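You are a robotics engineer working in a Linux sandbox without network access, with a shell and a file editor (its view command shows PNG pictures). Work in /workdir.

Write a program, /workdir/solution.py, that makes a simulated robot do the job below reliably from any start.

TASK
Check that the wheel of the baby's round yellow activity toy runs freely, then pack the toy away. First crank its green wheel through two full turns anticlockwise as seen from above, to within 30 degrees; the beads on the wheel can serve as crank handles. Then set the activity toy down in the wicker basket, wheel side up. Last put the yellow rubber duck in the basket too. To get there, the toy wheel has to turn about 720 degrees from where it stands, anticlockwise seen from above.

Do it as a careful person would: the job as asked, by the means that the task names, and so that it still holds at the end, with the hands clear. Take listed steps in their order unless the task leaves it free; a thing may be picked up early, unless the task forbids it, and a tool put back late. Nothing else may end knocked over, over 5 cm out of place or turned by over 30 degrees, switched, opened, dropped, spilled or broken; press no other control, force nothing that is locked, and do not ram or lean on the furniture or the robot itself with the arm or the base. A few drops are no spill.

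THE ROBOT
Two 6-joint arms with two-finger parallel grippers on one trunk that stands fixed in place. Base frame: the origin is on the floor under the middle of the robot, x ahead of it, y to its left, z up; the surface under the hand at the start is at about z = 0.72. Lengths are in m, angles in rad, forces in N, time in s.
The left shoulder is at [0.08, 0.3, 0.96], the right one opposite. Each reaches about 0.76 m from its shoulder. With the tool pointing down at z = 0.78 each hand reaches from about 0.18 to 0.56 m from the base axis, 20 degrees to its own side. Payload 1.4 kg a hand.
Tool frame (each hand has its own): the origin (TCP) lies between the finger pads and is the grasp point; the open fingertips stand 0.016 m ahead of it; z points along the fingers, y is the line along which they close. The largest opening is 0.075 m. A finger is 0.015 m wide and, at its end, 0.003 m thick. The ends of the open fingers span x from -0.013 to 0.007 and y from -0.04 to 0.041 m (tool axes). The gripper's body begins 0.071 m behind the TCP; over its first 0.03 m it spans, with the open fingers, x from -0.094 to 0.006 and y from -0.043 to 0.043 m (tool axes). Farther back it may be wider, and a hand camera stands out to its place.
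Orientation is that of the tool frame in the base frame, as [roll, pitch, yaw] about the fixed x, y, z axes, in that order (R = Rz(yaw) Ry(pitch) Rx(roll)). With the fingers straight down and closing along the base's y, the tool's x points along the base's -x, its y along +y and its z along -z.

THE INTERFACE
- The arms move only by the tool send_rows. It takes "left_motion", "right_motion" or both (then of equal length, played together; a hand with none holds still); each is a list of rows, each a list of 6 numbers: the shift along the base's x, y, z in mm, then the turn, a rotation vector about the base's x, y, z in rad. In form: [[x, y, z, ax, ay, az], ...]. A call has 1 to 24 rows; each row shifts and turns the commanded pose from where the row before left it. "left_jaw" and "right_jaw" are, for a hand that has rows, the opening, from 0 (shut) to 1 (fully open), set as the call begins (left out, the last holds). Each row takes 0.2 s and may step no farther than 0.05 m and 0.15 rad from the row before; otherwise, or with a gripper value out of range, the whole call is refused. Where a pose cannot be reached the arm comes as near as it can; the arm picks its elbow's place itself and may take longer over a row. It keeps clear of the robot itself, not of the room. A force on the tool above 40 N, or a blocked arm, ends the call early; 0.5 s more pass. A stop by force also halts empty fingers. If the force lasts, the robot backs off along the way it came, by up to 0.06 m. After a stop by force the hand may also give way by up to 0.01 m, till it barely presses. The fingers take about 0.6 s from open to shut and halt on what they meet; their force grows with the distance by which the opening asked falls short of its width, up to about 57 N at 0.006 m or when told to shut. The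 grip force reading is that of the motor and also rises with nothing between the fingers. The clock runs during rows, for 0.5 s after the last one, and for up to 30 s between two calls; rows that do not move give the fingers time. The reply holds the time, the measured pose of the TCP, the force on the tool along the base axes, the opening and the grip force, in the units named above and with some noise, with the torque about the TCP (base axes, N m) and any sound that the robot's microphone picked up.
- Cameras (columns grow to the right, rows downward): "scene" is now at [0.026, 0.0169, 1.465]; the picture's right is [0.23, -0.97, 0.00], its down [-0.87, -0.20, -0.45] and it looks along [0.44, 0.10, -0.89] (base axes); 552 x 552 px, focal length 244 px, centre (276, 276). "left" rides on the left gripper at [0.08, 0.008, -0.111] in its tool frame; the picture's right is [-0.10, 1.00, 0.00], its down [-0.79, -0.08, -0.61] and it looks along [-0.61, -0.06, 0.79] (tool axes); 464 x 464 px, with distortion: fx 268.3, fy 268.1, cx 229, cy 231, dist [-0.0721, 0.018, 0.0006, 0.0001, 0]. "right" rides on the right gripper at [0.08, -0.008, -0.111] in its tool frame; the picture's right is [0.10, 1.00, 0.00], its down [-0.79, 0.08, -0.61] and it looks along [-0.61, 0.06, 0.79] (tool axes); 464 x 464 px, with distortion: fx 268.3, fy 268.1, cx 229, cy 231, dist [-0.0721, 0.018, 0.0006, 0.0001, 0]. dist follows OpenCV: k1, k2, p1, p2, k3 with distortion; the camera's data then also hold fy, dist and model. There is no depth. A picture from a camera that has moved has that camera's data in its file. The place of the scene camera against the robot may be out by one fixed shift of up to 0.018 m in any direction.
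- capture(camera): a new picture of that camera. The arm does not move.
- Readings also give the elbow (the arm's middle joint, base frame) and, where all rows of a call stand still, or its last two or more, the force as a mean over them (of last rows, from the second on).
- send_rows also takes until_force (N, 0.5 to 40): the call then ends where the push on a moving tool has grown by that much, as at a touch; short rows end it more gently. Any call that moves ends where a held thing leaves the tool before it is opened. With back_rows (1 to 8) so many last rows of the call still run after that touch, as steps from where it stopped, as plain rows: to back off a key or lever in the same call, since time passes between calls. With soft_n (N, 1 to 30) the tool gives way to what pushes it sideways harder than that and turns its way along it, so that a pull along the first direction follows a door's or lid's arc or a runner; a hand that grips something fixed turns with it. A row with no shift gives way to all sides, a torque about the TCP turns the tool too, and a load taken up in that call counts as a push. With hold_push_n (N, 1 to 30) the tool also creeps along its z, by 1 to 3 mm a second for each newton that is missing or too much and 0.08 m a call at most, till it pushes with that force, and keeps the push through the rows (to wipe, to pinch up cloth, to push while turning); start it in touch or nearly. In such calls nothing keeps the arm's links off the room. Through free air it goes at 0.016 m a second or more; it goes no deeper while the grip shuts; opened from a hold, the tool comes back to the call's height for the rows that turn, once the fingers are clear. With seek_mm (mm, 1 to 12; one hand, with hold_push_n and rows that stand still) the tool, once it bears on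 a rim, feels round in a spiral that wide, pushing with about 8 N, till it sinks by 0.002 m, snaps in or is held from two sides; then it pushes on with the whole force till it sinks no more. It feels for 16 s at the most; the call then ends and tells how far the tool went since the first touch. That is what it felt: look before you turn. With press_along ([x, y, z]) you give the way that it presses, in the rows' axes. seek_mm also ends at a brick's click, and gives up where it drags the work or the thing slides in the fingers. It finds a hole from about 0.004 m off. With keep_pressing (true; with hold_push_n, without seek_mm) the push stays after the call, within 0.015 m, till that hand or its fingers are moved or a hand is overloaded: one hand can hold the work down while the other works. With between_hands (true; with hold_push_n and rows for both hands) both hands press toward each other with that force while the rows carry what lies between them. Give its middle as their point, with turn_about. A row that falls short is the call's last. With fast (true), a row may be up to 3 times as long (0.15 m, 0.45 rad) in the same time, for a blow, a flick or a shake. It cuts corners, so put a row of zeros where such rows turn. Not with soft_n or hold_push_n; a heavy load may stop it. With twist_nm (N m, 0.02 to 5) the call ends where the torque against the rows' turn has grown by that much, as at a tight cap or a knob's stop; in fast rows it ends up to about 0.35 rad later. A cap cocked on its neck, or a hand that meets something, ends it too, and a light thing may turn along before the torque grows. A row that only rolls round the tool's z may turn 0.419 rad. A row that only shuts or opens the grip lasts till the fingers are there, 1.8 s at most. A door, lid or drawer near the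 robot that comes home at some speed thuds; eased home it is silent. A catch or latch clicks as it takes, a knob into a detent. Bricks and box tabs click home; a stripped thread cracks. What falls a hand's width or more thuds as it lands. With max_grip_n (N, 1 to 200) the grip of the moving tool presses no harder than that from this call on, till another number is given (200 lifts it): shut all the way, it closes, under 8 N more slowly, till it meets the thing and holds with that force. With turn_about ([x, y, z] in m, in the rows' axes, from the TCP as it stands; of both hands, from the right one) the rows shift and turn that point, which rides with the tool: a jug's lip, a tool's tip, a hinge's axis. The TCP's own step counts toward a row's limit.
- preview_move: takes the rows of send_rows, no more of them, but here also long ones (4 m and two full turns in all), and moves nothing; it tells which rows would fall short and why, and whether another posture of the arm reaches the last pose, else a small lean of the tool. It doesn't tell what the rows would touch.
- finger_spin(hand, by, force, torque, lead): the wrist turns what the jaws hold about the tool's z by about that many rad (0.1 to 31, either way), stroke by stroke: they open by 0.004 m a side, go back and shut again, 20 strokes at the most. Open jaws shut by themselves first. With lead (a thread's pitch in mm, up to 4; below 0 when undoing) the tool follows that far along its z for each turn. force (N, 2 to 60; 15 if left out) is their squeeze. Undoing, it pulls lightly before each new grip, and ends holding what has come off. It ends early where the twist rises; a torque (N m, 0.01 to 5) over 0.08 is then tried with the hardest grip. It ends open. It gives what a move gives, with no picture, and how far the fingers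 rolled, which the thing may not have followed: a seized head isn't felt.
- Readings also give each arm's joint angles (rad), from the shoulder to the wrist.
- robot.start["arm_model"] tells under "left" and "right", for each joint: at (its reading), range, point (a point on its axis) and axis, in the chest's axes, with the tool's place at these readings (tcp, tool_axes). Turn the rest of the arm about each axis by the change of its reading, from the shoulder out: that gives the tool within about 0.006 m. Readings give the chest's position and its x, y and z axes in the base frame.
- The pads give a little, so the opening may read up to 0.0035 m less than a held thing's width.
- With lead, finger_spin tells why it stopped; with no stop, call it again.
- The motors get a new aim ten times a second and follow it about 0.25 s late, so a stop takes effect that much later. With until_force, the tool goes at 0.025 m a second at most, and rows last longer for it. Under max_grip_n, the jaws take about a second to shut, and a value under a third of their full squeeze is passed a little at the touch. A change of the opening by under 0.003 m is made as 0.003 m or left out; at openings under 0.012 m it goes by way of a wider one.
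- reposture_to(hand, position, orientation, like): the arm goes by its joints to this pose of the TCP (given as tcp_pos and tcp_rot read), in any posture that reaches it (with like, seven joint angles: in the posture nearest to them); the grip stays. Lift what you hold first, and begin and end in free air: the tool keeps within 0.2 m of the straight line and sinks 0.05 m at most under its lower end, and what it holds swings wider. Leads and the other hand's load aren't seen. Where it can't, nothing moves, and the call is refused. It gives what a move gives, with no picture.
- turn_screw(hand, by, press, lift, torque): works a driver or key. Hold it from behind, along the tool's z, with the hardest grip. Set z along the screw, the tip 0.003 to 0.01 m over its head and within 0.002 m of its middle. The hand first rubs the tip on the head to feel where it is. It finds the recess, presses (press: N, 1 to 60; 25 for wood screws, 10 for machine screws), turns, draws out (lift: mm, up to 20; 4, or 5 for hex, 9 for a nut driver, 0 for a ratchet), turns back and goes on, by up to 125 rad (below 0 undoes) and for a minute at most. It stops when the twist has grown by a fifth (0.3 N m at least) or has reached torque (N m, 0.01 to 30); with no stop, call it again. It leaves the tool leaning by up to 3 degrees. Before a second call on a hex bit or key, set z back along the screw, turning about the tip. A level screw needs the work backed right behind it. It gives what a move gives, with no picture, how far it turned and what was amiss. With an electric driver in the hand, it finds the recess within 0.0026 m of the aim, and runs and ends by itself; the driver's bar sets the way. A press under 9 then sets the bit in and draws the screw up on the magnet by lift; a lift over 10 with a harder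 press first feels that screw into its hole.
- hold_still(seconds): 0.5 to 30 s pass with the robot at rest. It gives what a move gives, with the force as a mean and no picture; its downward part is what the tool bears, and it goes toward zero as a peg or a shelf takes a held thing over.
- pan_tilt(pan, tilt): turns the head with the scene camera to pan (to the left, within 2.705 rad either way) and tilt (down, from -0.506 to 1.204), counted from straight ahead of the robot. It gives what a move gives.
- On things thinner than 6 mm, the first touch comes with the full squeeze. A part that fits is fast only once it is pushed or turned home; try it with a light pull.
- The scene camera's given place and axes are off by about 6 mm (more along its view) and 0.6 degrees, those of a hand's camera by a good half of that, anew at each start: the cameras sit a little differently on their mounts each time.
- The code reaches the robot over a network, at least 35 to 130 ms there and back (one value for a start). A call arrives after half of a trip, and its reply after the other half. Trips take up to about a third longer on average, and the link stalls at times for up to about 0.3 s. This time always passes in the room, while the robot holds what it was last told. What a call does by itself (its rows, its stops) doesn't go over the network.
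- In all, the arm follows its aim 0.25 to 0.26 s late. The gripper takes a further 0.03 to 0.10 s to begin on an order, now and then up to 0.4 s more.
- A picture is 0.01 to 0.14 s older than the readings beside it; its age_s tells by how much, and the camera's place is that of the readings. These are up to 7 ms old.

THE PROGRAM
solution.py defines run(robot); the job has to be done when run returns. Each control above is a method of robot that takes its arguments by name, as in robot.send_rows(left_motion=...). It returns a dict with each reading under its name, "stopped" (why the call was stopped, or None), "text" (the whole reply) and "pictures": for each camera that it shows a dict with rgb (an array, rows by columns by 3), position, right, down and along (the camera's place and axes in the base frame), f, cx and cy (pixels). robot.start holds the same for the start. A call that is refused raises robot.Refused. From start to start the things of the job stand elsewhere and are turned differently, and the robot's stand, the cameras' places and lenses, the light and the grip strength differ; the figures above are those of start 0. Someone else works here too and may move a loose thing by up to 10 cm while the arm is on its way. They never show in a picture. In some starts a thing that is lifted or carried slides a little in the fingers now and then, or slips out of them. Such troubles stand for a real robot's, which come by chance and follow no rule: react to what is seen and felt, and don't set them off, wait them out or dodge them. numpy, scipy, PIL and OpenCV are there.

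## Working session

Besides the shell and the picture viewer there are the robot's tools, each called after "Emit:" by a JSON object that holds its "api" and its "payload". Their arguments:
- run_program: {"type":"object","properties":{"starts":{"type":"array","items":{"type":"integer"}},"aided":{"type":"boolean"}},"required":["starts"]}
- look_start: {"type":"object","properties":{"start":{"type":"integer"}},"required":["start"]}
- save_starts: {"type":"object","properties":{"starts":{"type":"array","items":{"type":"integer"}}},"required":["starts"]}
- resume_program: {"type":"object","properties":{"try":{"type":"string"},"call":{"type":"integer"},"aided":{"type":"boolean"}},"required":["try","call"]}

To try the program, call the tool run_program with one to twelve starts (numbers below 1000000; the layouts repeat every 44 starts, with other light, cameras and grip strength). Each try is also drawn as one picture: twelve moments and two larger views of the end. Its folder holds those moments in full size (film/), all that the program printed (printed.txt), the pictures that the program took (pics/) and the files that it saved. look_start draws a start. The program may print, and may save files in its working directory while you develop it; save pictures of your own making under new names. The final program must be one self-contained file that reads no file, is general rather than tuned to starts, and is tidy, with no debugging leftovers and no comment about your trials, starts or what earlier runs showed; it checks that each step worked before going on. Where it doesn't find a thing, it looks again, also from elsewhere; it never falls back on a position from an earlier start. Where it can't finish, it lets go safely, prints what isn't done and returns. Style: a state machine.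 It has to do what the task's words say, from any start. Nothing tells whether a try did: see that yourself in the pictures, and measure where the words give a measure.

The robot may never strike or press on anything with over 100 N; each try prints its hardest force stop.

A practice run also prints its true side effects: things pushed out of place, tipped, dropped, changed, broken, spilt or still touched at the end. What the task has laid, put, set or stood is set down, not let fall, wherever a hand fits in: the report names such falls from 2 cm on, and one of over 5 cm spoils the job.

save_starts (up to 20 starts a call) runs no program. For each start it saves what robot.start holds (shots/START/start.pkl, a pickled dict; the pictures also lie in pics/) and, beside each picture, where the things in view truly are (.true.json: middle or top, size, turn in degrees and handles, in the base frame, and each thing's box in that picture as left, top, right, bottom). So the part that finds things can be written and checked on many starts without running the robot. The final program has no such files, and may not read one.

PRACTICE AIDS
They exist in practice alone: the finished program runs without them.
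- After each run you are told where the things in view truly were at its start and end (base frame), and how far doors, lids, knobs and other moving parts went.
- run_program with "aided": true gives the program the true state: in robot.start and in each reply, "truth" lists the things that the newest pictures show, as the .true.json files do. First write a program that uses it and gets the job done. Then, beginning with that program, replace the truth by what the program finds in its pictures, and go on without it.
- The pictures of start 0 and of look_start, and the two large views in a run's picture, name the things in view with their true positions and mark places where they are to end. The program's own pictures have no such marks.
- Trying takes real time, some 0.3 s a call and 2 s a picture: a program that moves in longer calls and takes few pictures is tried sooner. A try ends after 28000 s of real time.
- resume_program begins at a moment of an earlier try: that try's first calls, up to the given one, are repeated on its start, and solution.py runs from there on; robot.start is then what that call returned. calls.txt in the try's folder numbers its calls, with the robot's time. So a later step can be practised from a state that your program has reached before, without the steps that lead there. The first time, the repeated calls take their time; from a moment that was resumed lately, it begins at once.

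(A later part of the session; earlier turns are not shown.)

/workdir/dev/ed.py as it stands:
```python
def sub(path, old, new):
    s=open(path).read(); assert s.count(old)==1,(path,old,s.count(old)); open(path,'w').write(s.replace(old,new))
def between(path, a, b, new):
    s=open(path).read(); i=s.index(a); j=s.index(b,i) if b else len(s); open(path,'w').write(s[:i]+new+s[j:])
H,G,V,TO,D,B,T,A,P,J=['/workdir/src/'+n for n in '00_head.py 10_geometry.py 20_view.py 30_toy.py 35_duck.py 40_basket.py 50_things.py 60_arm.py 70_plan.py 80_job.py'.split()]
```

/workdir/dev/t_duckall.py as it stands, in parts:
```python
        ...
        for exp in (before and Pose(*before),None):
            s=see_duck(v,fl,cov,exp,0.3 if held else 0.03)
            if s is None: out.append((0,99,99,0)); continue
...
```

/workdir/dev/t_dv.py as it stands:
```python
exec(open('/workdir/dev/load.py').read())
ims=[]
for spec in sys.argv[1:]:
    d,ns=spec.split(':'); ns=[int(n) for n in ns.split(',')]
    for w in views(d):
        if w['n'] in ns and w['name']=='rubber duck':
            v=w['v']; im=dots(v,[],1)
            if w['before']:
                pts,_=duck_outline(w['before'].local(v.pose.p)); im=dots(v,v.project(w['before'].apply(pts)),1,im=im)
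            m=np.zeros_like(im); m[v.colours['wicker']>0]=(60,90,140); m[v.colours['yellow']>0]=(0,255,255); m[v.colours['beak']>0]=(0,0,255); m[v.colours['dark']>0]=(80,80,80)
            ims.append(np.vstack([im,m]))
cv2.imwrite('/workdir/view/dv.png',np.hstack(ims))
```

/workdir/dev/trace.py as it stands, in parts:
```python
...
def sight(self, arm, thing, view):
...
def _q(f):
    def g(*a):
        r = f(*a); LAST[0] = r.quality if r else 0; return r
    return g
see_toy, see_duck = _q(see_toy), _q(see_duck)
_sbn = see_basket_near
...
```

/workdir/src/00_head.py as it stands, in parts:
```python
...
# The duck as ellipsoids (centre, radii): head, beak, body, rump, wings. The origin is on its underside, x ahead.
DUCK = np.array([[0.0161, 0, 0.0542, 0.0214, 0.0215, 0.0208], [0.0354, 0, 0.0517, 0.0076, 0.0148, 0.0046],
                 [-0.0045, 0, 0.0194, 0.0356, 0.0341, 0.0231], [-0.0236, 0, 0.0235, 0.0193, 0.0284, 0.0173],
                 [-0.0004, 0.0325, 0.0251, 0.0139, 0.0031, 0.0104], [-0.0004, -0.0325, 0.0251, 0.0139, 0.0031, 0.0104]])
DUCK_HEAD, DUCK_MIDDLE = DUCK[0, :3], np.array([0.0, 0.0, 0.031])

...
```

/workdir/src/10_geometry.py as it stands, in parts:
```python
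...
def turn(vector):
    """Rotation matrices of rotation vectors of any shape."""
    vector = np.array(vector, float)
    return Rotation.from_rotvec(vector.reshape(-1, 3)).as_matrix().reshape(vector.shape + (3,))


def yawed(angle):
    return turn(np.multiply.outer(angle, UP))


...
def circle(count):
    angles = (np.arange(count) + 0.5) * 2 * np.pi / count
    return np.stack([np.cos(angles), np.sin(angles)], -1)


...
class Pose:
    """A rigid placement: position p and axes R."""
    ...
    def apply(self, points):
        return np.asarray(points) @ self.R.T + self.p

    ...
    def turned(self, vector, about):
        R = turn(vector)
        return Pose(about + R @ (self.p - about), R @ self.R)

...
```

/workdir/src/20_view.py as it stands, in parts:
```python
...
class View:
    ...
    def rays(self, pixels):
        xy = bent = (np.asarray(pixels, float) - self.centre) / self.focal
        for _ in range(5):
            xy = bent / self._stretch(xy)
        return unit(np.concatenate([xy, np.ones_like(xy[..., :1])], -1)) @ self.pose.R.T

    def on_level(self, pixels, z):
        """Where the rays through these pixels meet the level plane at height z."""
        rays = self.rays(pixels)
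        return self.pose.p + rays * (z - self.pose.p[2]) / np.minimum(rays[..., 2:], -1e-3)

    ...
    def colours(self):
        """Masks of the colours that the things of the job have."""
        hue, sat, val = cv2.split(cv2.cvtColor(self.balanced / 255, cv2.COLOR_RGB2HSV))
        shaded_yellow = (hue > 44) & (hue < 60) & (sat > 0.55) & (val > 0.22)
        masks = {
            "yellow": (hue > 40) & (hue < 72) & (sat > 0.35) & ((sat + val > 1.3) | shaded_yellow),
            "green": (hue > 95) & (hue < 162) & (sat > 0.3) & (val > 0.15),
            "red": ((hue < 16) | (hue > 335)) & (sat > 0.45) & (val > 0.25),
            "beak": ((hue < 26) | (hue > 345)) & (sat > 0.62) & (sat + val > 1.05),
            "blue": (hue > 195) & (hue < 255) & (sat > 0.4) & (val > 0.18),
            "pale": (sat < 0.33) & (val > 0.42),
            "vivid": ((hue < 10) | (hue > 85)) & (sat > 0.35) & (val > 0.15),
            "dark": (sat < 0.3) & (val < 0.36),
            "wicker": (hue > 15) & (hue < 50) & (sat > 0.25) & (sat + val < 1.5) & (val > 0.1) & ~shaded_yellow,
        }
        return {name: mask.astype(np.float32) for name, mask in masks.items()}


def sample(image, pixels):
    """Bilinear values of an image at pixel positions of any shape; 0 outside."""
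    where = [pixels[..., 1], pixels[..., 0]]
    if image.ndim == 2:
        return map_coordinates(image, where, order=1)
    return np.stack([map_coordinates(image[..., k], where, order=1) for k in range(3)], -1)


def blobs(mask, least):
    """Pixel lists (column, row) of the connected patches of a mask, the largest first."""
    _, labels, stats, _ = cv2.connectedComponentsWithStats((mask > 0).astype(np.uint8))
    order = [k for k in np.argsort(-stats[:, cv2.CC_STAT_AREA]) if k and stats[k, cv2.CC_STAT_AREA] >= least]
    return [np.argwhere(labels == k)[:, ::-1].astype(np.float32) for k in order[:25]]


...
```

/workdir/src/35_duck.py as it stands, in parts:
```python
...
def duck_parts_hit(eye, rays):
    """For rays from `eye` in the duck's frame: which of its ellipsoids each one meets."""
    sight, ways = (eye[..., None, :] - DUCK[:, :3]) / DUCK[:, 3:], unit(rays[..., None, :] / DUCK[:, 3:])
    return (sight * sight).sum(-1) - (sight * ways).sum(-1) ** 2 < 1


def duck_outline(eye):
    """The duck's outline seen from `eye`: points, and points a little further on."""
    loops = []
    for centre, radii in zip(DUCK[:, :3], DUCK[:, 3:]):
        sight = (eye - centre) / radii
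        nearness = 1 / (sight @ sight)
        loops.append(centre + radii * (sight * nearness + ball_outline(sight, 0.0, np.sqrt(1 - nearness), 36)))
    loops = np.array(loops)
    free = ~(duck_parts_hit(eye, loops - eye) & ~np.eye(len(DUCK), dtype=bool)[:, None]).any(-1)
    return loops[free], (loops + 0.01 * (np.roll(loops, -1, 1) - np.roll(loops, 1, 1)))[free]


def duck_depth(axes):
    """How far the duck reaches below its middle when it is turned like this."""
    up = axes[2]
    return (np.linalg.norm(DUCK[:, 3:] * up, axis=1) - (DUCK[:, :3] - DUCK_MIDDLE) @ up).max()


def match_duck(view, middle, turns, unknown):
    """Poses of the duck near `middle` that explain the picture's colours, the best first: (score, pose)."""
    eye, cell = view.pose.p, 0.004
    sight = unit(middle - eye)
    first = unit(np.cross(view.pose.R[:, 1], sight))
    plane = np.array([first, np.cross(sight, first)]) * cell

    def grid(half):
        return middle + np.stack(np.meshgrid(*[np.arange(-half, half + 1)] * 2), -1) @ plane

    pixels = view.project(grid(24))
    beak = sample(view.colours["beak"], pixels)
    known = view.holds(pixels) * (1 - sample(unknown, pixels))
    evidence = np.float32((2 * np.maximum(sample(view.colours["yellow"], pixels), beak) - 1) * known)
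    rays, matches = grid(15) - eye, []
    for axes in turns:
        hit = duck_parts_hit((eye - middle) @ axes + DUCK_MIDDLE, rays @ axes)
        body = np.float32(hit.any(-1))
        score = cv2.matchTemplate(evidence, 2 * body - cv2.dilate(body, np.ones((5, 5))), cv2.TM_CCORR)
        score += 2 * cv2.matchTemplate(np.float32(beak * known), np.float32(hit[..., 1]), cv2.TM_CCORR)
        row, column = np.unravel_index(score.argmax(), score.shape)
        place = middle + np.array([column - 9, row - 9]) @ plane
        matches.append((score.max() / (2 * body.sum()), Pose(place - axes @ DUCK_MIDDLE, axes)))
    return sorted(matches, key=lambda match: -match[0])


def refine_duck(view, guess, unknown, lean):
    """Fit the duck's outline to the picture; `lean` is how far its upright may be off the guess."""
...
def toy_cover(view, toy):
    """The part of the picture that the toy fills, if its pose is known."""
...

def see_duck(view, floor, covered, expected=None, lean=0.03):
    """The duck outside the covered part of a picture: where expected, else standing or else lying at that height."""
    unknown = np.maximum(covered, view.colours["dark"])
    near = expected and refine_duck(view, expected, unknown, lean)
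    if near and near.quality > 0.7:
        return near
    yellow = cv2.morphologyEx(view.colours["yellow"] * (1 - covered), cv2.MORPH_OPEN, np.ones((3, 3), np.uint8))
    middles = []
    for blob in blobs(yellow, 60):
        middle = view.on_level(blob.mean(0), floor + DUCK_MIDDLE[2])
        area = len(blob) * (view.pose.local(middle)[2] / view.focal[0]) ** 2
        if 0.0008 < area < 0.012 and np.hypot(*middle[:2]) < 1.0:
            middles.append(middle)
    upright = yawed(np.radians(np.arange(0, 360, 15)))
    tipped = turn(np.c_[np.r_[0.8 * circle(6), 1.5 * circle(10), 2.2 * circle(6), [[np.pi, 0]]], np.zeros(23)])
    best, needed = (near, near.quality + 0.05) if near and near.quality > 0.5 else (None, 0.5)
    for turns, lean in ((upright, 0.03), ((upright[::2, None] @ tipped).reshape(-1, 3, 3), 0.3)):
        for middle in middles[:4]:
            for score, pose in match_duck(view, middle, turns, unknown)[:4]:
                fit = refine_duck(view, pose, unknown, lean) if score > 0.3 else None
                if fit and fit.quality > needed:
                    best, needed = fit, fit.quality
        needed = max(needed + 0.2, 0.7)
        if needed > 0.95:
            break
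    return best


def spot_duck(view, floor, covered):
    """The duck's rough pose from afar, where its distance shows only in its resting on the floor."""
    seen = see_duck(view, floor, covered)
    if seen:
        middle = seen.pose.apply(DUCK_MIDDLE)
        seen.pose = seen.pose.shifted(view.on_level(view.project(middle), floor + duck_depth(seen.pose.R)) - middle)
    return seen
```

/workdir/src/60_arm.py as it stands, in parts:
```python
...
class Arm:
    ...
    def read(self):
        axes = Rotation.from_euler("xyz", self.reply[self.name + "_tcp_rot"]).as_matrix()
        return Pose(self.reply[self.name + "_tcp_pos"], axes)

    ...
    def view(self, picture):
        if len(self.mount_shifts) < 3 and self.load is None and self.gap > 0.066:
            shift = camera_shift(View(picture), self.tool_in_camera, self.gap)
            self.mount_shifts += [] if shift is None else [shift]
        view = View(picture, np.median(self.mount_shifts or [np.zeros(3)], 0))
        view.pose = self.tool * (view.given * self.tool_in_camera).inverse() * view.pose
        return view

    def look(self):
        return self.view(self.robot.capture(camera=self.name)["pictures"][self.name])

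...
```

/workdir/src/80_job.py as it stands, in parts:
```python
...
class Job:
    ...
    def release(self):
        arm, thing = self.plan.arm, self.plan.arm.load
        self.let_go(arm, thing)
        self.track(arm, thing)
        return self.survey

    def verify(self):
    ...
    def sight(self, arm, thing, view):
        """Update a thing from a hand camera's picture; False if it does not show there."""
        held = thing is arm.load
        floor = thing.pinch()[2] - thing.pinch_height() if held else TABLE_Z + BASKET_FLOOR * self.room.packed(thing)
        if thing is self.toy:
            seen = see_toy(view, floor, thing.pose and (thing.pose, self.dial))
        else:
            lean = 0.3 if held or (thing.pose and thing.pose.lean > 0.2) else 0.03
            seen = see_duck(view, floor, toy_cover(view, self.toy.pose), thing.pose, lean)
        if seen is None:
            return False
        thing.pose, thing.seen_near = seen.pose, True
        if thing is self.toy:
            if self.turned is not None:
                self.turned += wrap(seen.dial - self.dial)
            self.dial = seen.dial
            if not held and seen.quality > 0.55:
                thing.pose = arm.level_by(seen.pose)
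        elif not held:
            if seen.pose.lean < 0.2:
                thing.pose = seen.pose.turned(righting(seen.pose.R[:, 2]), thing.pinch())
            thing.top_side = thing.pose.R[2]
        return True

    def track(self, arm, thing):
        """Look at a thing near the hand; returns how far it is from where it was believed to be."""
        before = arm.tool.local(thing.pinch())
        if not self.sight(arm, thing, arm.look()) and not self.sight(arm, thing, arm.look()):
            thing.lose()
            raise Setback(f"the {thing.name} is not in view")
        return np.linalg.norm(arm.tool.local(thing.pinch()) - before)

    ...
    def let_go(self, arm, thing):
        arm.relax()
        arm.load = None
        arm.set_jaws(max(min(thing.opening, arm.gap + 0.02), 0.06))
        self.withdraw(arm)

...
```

View /workdir/view/duckba.png

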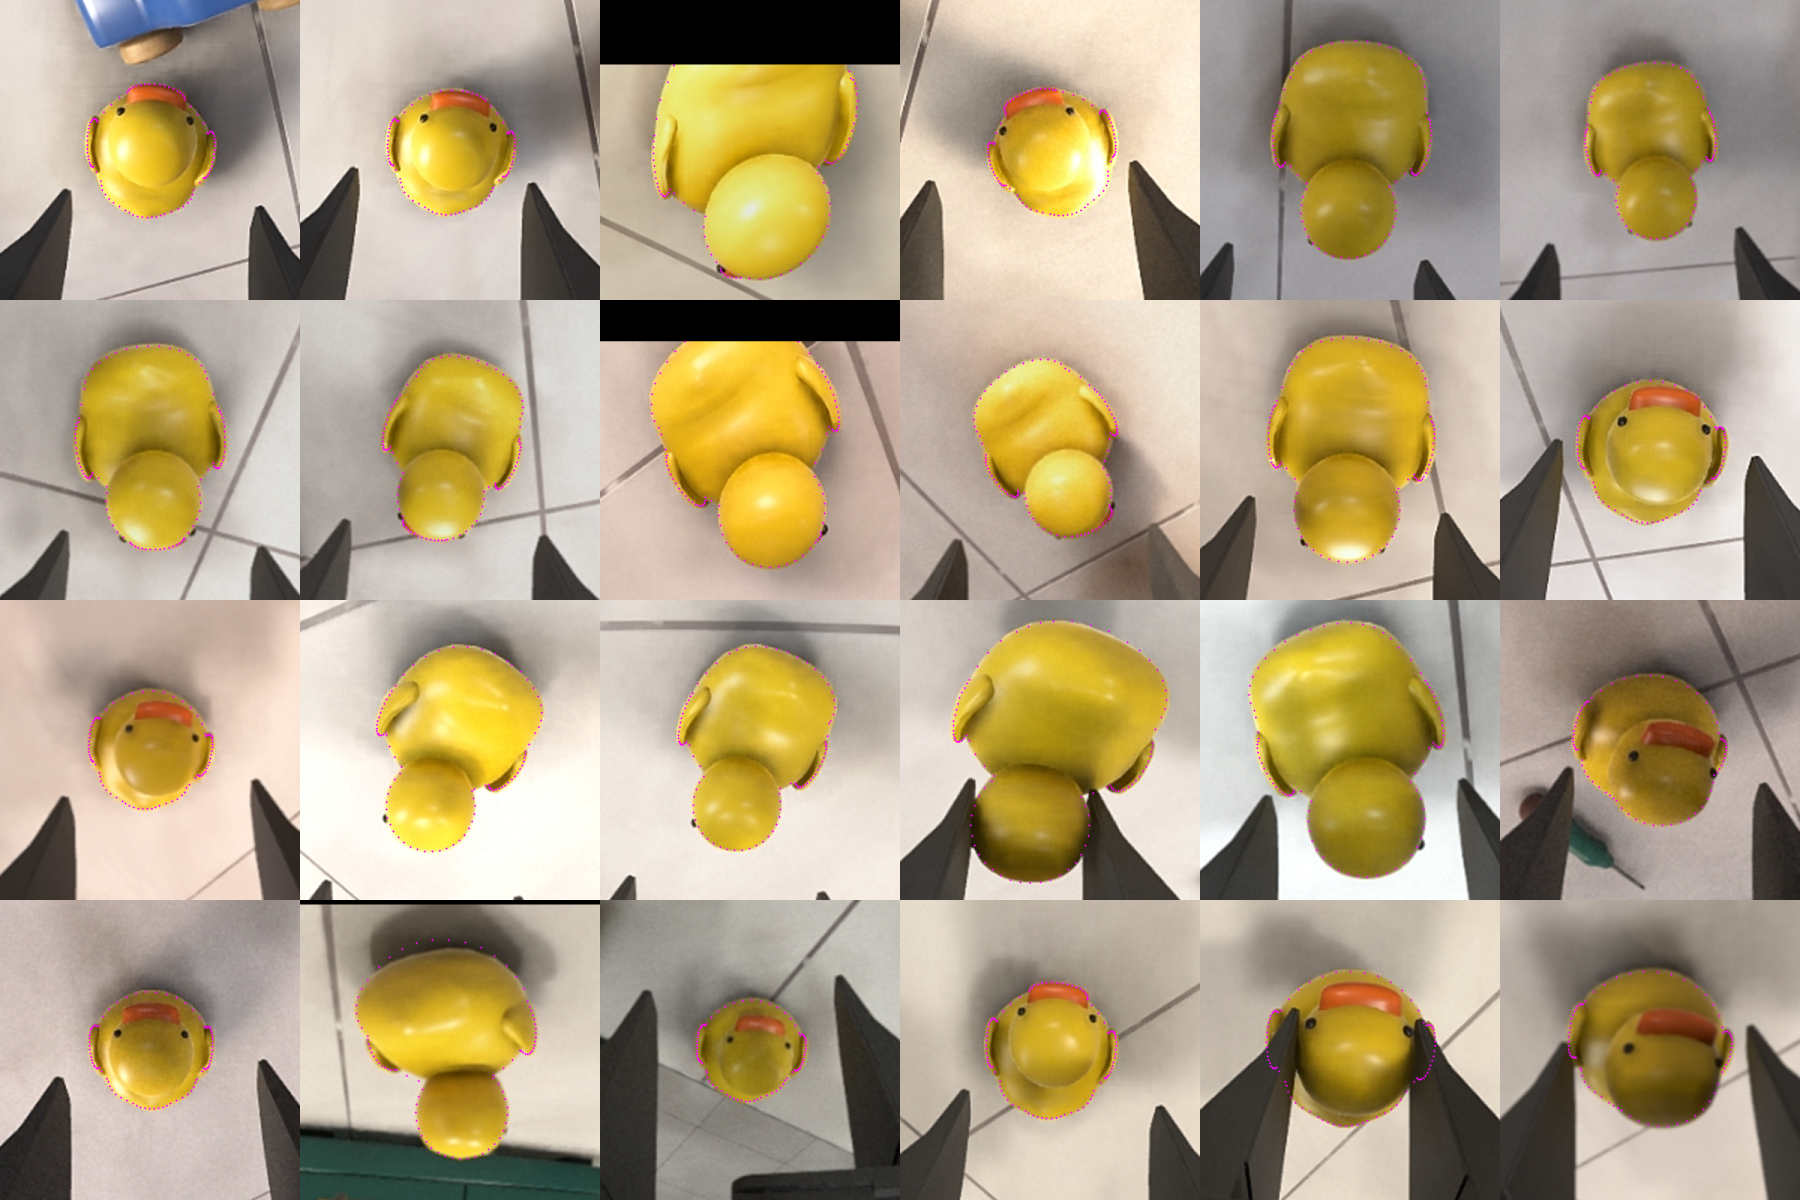

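```bash
cd /workdir && python3 - <<'E'
exec(open('/workdir/dev/ed.py').read())
between(H,"DUCK = np.array(","DUCK_HEAD,","""DUCK = np.array([[0.0161, 0, 0.0542, 0.0214, 0.0215, 0.021], [0.0371, 0, 0.0516, 0.0054, 0.0135, 0.0046],
                 [-0.0059, 0, 0.0208, 0.0358, 0.0345, 0.0246], [-0.0275, 0, 0.0248, 0.0167, 0.0281, 0.016],
                 [-0.0013, 0.0327, 0.0261, 0.014, 0.0035, 0.0091], [-0.0013, -0.0327, 0.0261, 0.014, 0.0035, 0.0091]])
""")
sub(D,"    loops = np.array(loops)\n    free = ~(duck_parts_hit(eye, loops - eye) & ~np.eye(len(DUCK), dtype=bool)[:, None]).any(-1)\n",
"    loops = np.array(loops)\n    free = ~(duck_parts_hit(eye, loops - eye) & ~np.eye(len(DUCK), dtype=bool)[:, None]).any(-1)\n    loops[..., 2] = np.maximum(loops[..., 2], 0)\n")
sub(D,"""    return (np.linalg.norm(DUCK[:, 3:] * up, axis=1) - (DUCK[:, :3] - DUCK_MIDDLE) @ up).max()
""","""    depth = (np.linalg.norm(DUCK[:, 3:] * up, axis=1) - (DUCK[:, :3] - DUCK_MIDDLE) @ up).max()
    return DUCK_MIDDLE[2] if up[2] > 0.98 else depth
""")
sub(V,"shaded_yellow = (hue > 44) & (hue < 60) & (sat > 0.55) & (val > 0.22)","shaded_yellow = (hue > 40) & (hue < 60) & (sat > 0.55) & (hue + 40 * sat > 68) & (val > 0.2)")
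sub(D,"match_duck(view, middle, turns, unknown)[:4]","match_duck(view, middle, turns, unknown)[:8]")
E
time python3 dev/t_duckall.py; python3 dev/t_dv.py 010_start6:241,264 010_start5:321 010_start8:290
```

```text
006_start1 325 held tilt 1 q0.66  1.7mm   2deg lean  2 | q0.00 99.0mm  99deg lean  0
006_start1 345 basket tilt 0 q0.77 15.7mm   1deg lean  2 | q0.78 15.9mm   1deg lean  1
006_start16 218 held tilt 1 q0.61 11.4mm   3deg lean  1 | q0.00 99.0mm  99deg lean  0
006_start16 232 basket tilt 0 q0.60 12.7mm   1deg lean  1 | q0.53  1.8mm  10deg lean  3
006_start16 237 basket tilt 0 q0.67 14.4mm   1deg lean  2 | q0.67 14.4mm   1deg lean  2
006_start7 226 table tilt 0 q0.92 15.3mm   0deg lean  2 | q0.92 15.4mm   0deg lean  2
006_start7 229 table tilt 0 q0.90 14.8mm   0deg lean  2 | q0.91 14.7mm   0deg lean  2
006_start7 275 basket tilt 0 q0.63  6.9mm   1deg lean  2 | q0.65  7.4mm   1deg lean  2
006_start9 163 held tilt 5 q0.72  9.4mm   3deg lean  7 | q0.00 99.0mm  99deg lean  0
006_start9 166 held tilt 8 q0.79  5.8mm   4deg lean 16 | q0.63  9.8mm  26deg lean  1
006_start9 169 held tilt 6 q0.72  8.4mm   2deg lean  9 | q0.51  7.8mm 173deg lean  2
006_start9 175 held tilt 5 q0.70  8.5mm   2deg lean 10 | q0.00 99.0mm  99deg lean  0
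006_start9 177 held tilt 5 q0.68  8.3mm   3deg lean 10 | q0.00 99.0mm  99deg lean  0
006_start9 239 basket tilt 0 q0.64 10.7mm   5deg lean  1 | q0.64  9.1mm   6deg lean  2
009_start12 312 held tilt 23 q0.68  3.2mm   4deg lean 27 | q0.51  4.1mm  17deg lean  3
009_start12 333 basket tilt 0 q0.56  4.6mm   1deg lean  1 | q0.56  4.6mm   1deg lean  1
009_start14 171 held tilt 8 q0.81  4.0mm   1deg lean  9 | q0.58 11.7mm 150deg lean  3
009_start14 191 basket tilt 0 q0.66  5.0mm   1deg lean  1 | q0.65  5.0mm   1deg lean  1
009_start18 296 held tilt 2 q0.82 26.9mm 166deg lean 100 | q0.82 26.9mm 166deg lean 100
009_start18 369 basket tilt 0 q0.58  5.7mm  14deg lean  3 | q0.58  5.7mm  14deg lean  3
009_start18 376 basket tilt 0 q0.59  1.8mm   2deg lean  2 | q0.63  2.2mm   1deg lean  2
010_start2 175 table tilt 0 q0.97 14.4mm   3deg lean  2 | q0.97 14.4mm   3deg lean  2
010_start2 335 basket tilt 0 q0.56  3.7mm   5deg lean  1 | q0.60  3.6mm   4deg lean  1
010_start3 256 table tilt 0 q0.96 14.3mm   3deg lean  1 | q0.96 14.1mm   3deg lean  1
010_start3 266 table tilt 0 q0.64  8.2mm   3deg lean  2 | q0.64  8.2mm   3deg lean  2
010_start3 297 held tilt 5 q0.73  1.5mm   1deg lean  9 | q0.00 99.0mm  99deg lean  0
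010_start3 322 basket tilt 0 q0.54  4.9mm   1deg lean  4 | q0.52  9.2mm   4deg lean  1
010_start4 419 table tilt 0 q0.52 14.1mm 131deg lean  1 | q0.52 14.1mm 131deg lean  1
010_start4 424 table tilt 0 q0.77 16.7mm   2deg lean  2 | q0.00 99.0mm  99deg lean  0
010_start4 428 table tilt 0 q0.79 16.1mm   3deg lean  3 | q0.00 99.0mm  99deg lean  0
010_start4 432 table tilt 0 q0.78 17.4mm   0deg lean  3 | q0.00 99.0mm  99deg lean  0
010_start4 438 table tilt 0 q0.73 17.2mm   0deg lean  3 | q0.00 99.0mm  99deg lean  0
010_start4 441 held tilt 2 q0.53 14.5mm   1deg lean  3 | q0.00 99.0mm  99deg lean  0
010_start4 445 held tilt 4 q0.66 14.2mm   1deg lean  6 | q0.00 99.0mm  99deg lean  0
010_start4 461 table tilt 0 q0.75 16.3mm   2deg lean  1 | q0.83 15.9mm   0deg lean  2
010_start4 501 held tilt 2 q0.66  5.5mm   3deg lean  6 | q0.62  5.1mm   5deg lean  1
010_start4 520 basket tilt 0 q0.59  9.1mm   0deg lean  1 | q0.53  7.7mm   1deg lean  3
010_start4 527 basket tilt 0 q0.57  5.8mm   9deg lean  3 | q0.57  5.8mm   9deg lean  3
010_start5 321 basket tilt 0 q0.61  9.9mm  15deg lean  1 | q0.61  9.9mm  15deg lean  1
010_start5 322 basket tilt 0 q0.53 15.3mm  44deg lean  2 | q0.53 15.3mm  44deg lean  2
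010_start5 328 basket tilt 0 q0.57  3.6mm   1deg lean  3 | q0.57  3.6mm   1deg lean  3
010_start6 205 table tilt 0 q0.65  5.4mm   1deg lean  1 | q0.64  5.4mm   1deg lean  1
010_start6 232 table tilt 0 q0.65  6.7mm   2deg lean  1 | q0.65  6.7mm   2deg lean  1
010_start6 268 held tilt 6 q0.71  4.0mm   1deg lean  6 | q0.59  3.7mm   6deg lean  2
010_start6 294 basket tilt 0 q0.60  9.7mm   2deg lean  1 | q0.59  7.6mm   5deg lean  1
010_start8 272 held tilt 2 q0.73  3.3mm   2deg lean  2 | q0.00 99.0mm  99deg lean  0
010_start8 290 basket tilt 0 q0.63  3.3mm   2deg lean  3 | q0.66  3.5mm   2deg lean  3
010_start8 291 basket tilt 0 q0.62  3.2mm   3deg lean  3 | q0.60  3.4mm   3deg lean  3
010_start8 297 basket tilt 0 q0.57  4.2mm   1deg lean  3 | q0.57  4.2mm   1deg lean  3
228 mean q [0.8255 0.7827] median err [6.9212 1.532  7.4701 1.645 ] missed [ 0 13]
real	1m36.552s
user	1m35.671s
sys	0m1.219s
```

View /workdir/view/dv.png

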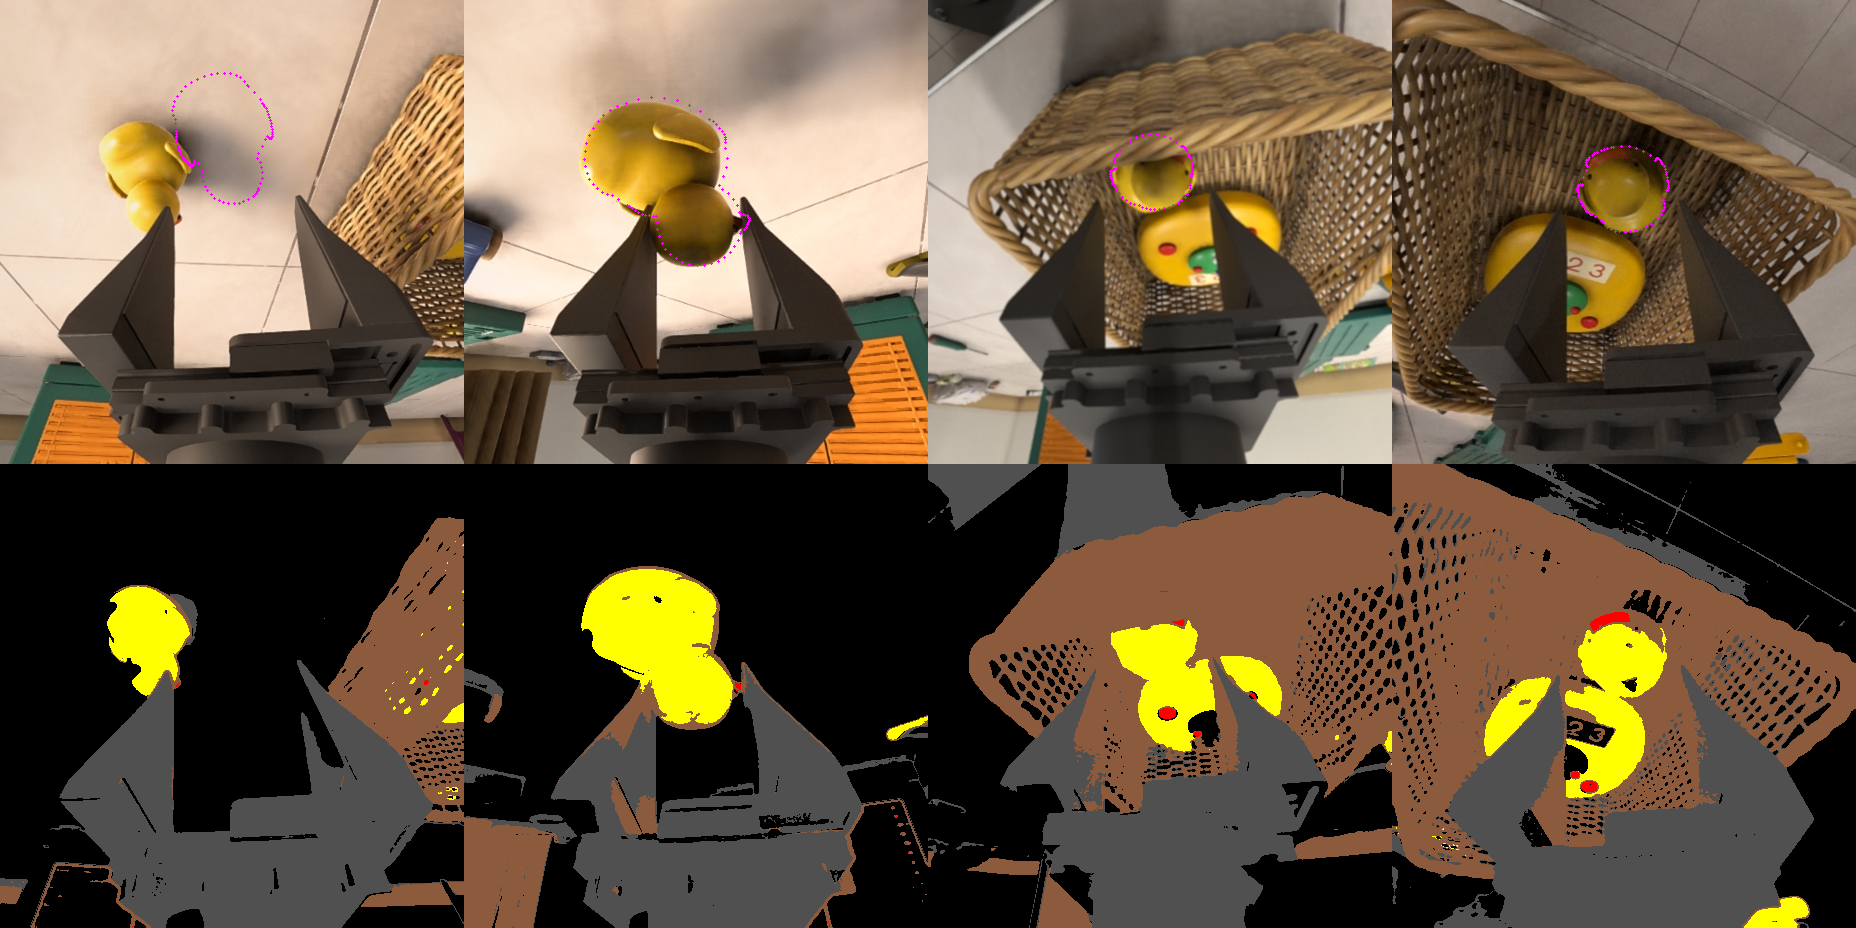

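```bash
cd /workdir && python3 dev/t_dv.py 010_start4:419,424 009_start18:296 010_start6:205; grep -A12 "plan right rubber duck" runs/010_start4/trace.txt | head -40 | cut -c1-200
```

```text
      plan right rubber duck cost 21.0 yaw 18 tilt 56 stroke 0 stop True
[413  436.6] approach
      #419 duck q 0.95 at [ 0.722 -0.398  0.739] yaw 38 lean 0.0 in tool [15.4  6.9 80.9] miss [-52.4 -15.7  59.1]  gap 0.0679 ([0.716, -0.399, 0.758], 37.0, 0, '')
[419  446.7] decide
      plan right rubber duck cost 22.3 yaw 17 tilt 56 stroke 0 stop True
[419  446.7] approach
      #424 duck q 0.89 at [ 0.722 -0.398  0.739] yaw 37 lean 0.0 in tool [ 4.3  4.8 73.4] miss [-52.6 -13.8  45.7]  gap 0.0679 ([0.716, -0.399, 0.758], 37.0, 0, '')
[424  450.6] grip
      #428 duck q 0.72 at [ 0.722 -0.397  0.739] yaw 37 lean 0.0 in tool [-2.8  0.9 28.3] miss [-19.8  -4.4  15.2]  gap 0.0679 ([0.716, -0.399, 0.758], 37.0, 0, '')
      #432 duck q 0.62 at [ 0.722 -0.397  0.74 ] yaw 38 lean 0.0 in tool [-5.3 -0.1  7.6] miss [-4.5 -0.7  1.5]  gap 0.0679 ([0.716, -0.399, 0.758], 37.0, 0, '')
      #438 duck q 0.59 at [ 0.723 -0.398  0.739] yaw 38 lean 0.0 in tool [-3.7 -0.7  4.4] miss [-1.1  0.5  1.1]  gap 0.0679 ([0.716, -0.399, 0.758], 37.0, 0, '')
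[439  462.7] lift
      #441 rubber duck NOT SEEN ([0.71, -0.398, 0.78], 37.0, 2, '')
[441  464.5] carry_to_table
      #445 rubber duck NOT SEEN ([0.417, -0.005, 0.798], 37.0, 4, '')
      lowered: miss [  4.1   4.2 -12.4] trail [ 5.5  4.1 12.5] z [ 24.4  18.   14.6   9.9   6.    2.5  -1.   -5.9  -9.6 -11.  -11.4 -11.5] Fz [1.6, 1.4, 3.8, 1.8, 1.9, 3.7, 2.6, 1.9, 2.6, 2.6, 4.4, 4.
[457  482.3] release
```

View /workdir/view/dv.png

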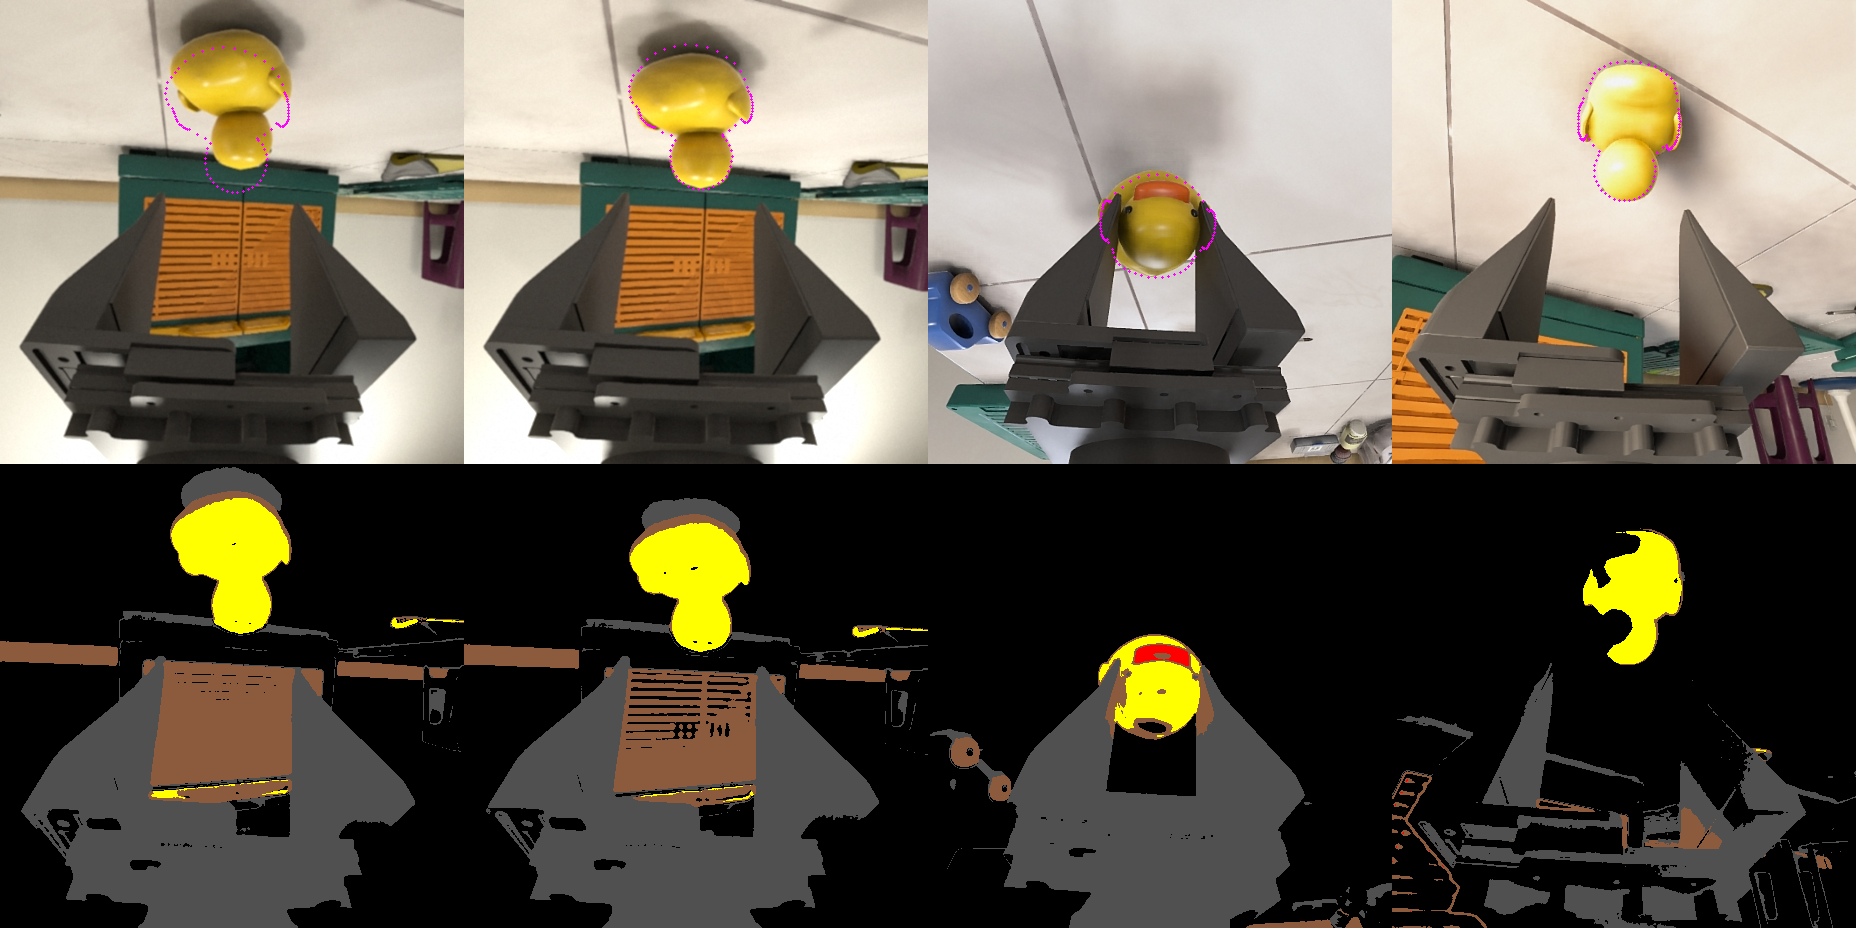

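```bash
cd /workdir && python3 - <<'E'
exec(open('/workdir/dev/ed.py').read())
sub(V,"""            "green":""","""            "glare": (hue > 48) & (hue < 72) & (sat > 0.2) & (val > 0.9),
            "green":""")
sub(D,"""    evidence = np.float32((2 * np.maximum(sample(view.colours["yellow"], pixels), beak) - 1) * known)
""","""    evidence = np.float32((2 * sample(duck_colours(view), pixels) - 1) * known)
""")
sub(D,"""def match_duck(""","""def duck_colours(view):
    return np.max([view.colours[colour] for colour in ("yellow", "glare", "beak")], 0)


def duck_places(view, floor, covered):
    \"\"\"Where the duck's middle may be, judged by the bearing and the size of the patches that have its colours.\"\"\"
    places = []
    for blob in blobs(cv2.morphologyEx(duck_colours(view) * (1 - covered), cv2.MORPH_OPEN, np.ones((3, 3))), 60):
        ray, on_floor = view.rays(blob.mean(0)), view.on_level(blob.mean(0), floor + DUCK_MIDDLE[2])
        solid_angle = len(blob) * (ray @ view.pose.R[:, 2]) ** 3 / view.focal.prod()
        by_size = view.pose.p + ray * np.sqrt(DUCK_AREA / solid_angle)
        if 0.2 < solid_angle * np.sum((on_floor - view.pose.p) ** 2) / DUCK_AREA < 3:
            places.append(on_floor)
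        if ray[2] > -0.5 and abs(by_size[2] - on_floor[2]) < 0.025:
            places.append(by_size)
    return [place for place in places if np.hypot(*place[:2]) < 1.0]


def match_duck(""")
between(D,"def see_duck(","def spot_duck(",'''def see_duck(view, floor, covered, expected=None):
    """The duck outside the covered part of a picture: where expected, else standing or else lying at that height."""
    unknown = np.maximum(covered, view.colours["dark"])
    near = expected and refine_duck(view, expected, unknown, 0.3 if expected.lean > 0.2 else 0.03)
    if near and near.quality > 0.7:
        return near
    upright = yawed(np.radians(np.arange(0, 360, 15)))
    tipped = turn(np.c_[np.r_[0.8 * circle(6), 1.5 * circle(10), 2.2 * circle(6), [[np.pi, 0]]], np.zeros(23)])
    best, needed = (near, near.quality + 0.05) if near and near.quality > 0.5 else (None, 0.5)
    places = duck_places(view, floor, covered)[:5]
    for turns, lean in ((upright, 0.03), ((upright[::2, None] @ tipped).reshape(-1, 3, 3), 0.3)):
        for place in places:
            for score, pose in match_duck(view, place, turns, unknown)[:8]:
                fit = refine_duck(view, pose, unknown, lean) if score > 0.3 else None
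                if fit and fit.quality > needed:
                    best, needed = fit, fit.quality
        needed = max(needed + 0.2, 0.7)
        if needed > 0.95:
            break
    return best


def see_held_duck(view, covered, expected):
    """The duck between the fingers, where it may have slid or swung a little; or None."""
    unknown = np.maximum(covered, view.colours["dark"])
    swings = [expected.turned(angle * view.pose.R[:, 0], expected.apply(DUCK_HEAD)) for angle in (0, -0.25, 0.25)]
    best, needed = None, 0.55
    for fit in (refine_duck(view, pose, unknown, 0.15) for pose in swings):
        if fit and fit.quality > needed:
            best, needed = fit, fit.quality + 0.08
    return best


''')
sub(H,"DUCK_HEAD, DUCK_MIDDLE = DUCK[0, :3], np.array([0.0, 0.0, 0.031])","DUCK_HEAD, DUCK_MIDDLE, DUCK_AREA = DUCK[0, :3], np.array([0.0, 0.0, 0.031]), 0.004")
sub(J,"""        else:
            lean = 0.3 if held or (thing.pose and thing.pose.lean > 0.2) else 0.03
            seen = see_duck(view, floor, toy_cover(view, self.toy.pose), thing.pose, lean)
""","""        elif held:
            seen = see_held_duck(view, toy_cover(view, self.toy.pose), thing.pose)
        else:
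            seen = see_duck(view, floor, toy_cover(view, self.toy.pose), thing.pose)
""")
sub(J,"""        self.let_go(arm, thing)
        self.track(arm, thing)
        return self.survey
""","""        self.let_go(arm, thing)
        thing.seen_near = self.sight(arm, thing, arm.look())
        return self.survey
""")
sub('/workdir/dev/t_duckall.py',"s=see_duck(v,fl,cov,exp,0.3 if held else 0.03)","s=see_held_duck(v,cov,Pose(*before)) if held else see_duck(v,fl,cov,exp)")
sub('/workdir/dev/trace.py',"see_toy, see_duck = _q(see_toy), _q(see_duck)","see_toy, see_duck, see_held_duck = _q(see_toy), _q(see_duck), _q(see_held_duck)")
E
time python3 dev/t_duckall.py; cat dev/t_duck.py
```

```text
006_start1 325 held tilt 1 q0.65  1.7mm   2deg lean  2 | q0.65  1.7mm   2deg lean  2
006_start1 345 basket tilt 0 q0.77 15.7mm   1deg lean  2 | q0.78 16.0mm   1deg lean  1
006_start16 232 basket tilt 0 q0.60 12.7mm   1deg lean  1 | q0.53  1.8mm  10deg lean  3
006_start16 237 basket tilt 0 q0.67 14.4mm   1deg lean  2 | q0.67 14.4mm   1deg lean  2
006_start7 226 table tilt 0 q0.92 15.3mm   0deg lean  2 | q0.92 15.4mm   0deg lean  2
006_start7 229 table tilt 0 q0.90 14.8mm   0deg lean  2 | q0.91 14.7mm   0deg lean  2
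006_start7 275 basket tilt 0 q0.63  6.9mm   1deg lean  2 | q0.65  7.4mm   1deg lean  2
006_start9 239 basket tilt 0 q0.64 10.7mm   5deg lean  1 | q0.64  9.1mm   6deg lean  2
009_start12 333 basket tilt 0 q0.56  4.6mm   1deg lean  1 | q0.56  4.6mm   1deg lean  1
009_start14 191 basket tilt 0 q0.66  5.0mm   1deg lean  1 | q0.65  5.0mm   1deg lean  1
009_start18 369 basket tilt 0 q0.52  6.3mm  15deg lean  4 | q0.52  6.3mm  15deg lean  4
009_start18 376 basket tilt 0 q0.59  1.8mm   2deg lean  2 | q0.63  2.2mm   1deg lean  2
010_start2 175 table tilt 0 q0.97 14.4mm   3deg lean  2 | q0.97 14.4mm   3deg lean  2
010_start2 335 basket tilt 0 q0.56  3.7mm   5deg lean  1 | q0.59  5.0mm   2deg lean  2
010_start3 256 table tilt 0 q0.96 14.3mm   3deg lean  1 | q0.96 14.1mm   3deg lean  1
010_start3 266 table tilt 0 q0.64  8.2mm   7deg lean  2 | q0.64  8.2mm   7deg lean  2
010_start3 322 basket tilt 0 q0.54  4.9mm   1deg lean  4 | q0.52  9.2mm   4deg lean  1
010_start4 419 table tilt 0 q0.85 17.2mm   1deg lean  3 | q0.85 17.2mm   1deg lean  3
010_start4 424 table tilt 0 q0.77 16.7mm   2deg lean  2 | q0.78 16.8mm   2deg lean  2
010_start4 428 table tilt 0 q0.79 16.1mm   3deg lean  3 | q0.79 16.1mm   3deg lean  3
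010_start4 432 table tilt 0 q0.78 17.4mm   0deg lean  3 | q0.79 17.4mm   0deg lean  3
010_start4 438 table tilt 0 q0.73 17.2mm   0deg lean  3 | q0.74 17.2mm   0deg lean  3
010_start4 441 held tilt 2 q0.57 13.1mm   4deg lean  5 | q0.57 13.1mm   4deg lean  5
010_start4 445 held tilt 4 q0.68 14.2mm   1deg lean  6 | q0.68 14.2mm   1deg lean  6
010_start4 461 table tilt 0 q0.75 16.3mm   2deg lean  1 | q0.83 15.7mm   1deg lean  2
010_start4 501 held tilt 2 q0.63  5.7mm   3deg lean  5 | q0.63  5.7mm   3deg lean  5
010_start4 520 basket tilt 0 q0.59  9.1mm   0deg lean  1 | q0.53  7.7mm   1deg lean  3
010_start4 527 basket tilt 0 q0.57  5.8mm   9deg lean  3 | q0.57  5.8mm   9deg lean  3
010_start5 299 held tilt 2 q0.56 13.5mm  24deg lean 11 | q0.56 13.5mm  24deg lean 11
010_start5 321 basket tilt 0 q0.61  9.9mm  15deg lean  1 | q0.61  9.9mm  15deg lean  1
010_start5 322 basket tilt 0 q0.53 15.3mm  44deg lean  2 | q0.53 15.3mm  44deg lean  2
010_start5 328 basket tilt 0 q0.57  3.6mm   1deg lean  3 | q0.57  3.6mm   1deg lean  3
010_start6 232 table tilt 0 q0.65  6.7mm   2deg lean  1 | q0.65  6.7mm   2deg lean  1
010_start6 294 basket tilt 0 q0.60  9.7mm   2deg lean  1 | q0.59  7.6mm   5deg lean  1
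010_start8 290 basket tilt 0 q0.63  3.3mm   2deg lean  3 | q0.66  3.5mm   2deg lean  3
010_start8 291 basket tilt 0 q0.62  3.2mm   3deg lean  3 | q0.60  3.4mm   3deg lean  3
010_start8 297 basket tilt 0 q0.57  4.2mm   1deg lean  3 | q0.57  4.2mm   1deg lean  3
228 mean q [0.8254 0.8266] median err [6.9092 1.5208 6.9193 1.5066] missed [0 0]
exec(open('/workdir/dev/load.py').read())
ims=[]
def rep(tag,v,toy,T):
    t0=time.time(); k=see_duck(v,.72,toy)
    if k is None: print(tag,'none %.2fs'%(time.time()-t0)); return
    print(tag,'%.2fs'%(time.time()-t0),((k.pose.p-[*T['centre'][:2],.72])*1000).round(1),round((np.degrees(k.pose.yaw)-T['yaw']+180)%360-180,1),round(np.degrees(k.pose.lean),1),round(k.quality,2))
for i in range(20):
    d=pickle.load(open(f'shots/{i}/start.pkl','rb')); v=View(d['pictures']['scene']); T=truth(i); t=spot_toy(v,.72); TT=T['baby activity toy']
    print(i,'toy',((t.pose.p-[*TT['centre'][:2],.72])*1000).round(1),round((np.degrees(t.pose.yaw)-TT['yaw']+180)%360-180,1),round(t.quality,2),end=' | ')
    rep('duck',v,t.pose,T.get('rubber duck',{'centre':[0,0],'yaw':0}))
for s in (15,17,16):
    log=pickle.load(open(f'runs/004_start{s}/log.pkl','rb')); st=log[0][2]; T=truth(s)['rubber duck']
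    tic=View(st['pictures']['right']).given.inverse()*rpose(st,'right')
    L=[l[2]['pictures']['right'] for l in log if 'right' in l[2].get('pictures',{})]
    sh=[camera_shift(View(p),tic,.075) for p in L]; sh=np.median([x for x in sh if x is not None],0)
    for p in L:
        v=View(p,sh); t=see_toy(v,.72) or spot_toy(v,.72); rep(s,v,t and t.pose,T)
real	1m24.162s
user	1m23.236s
sys	0m1.244s
```

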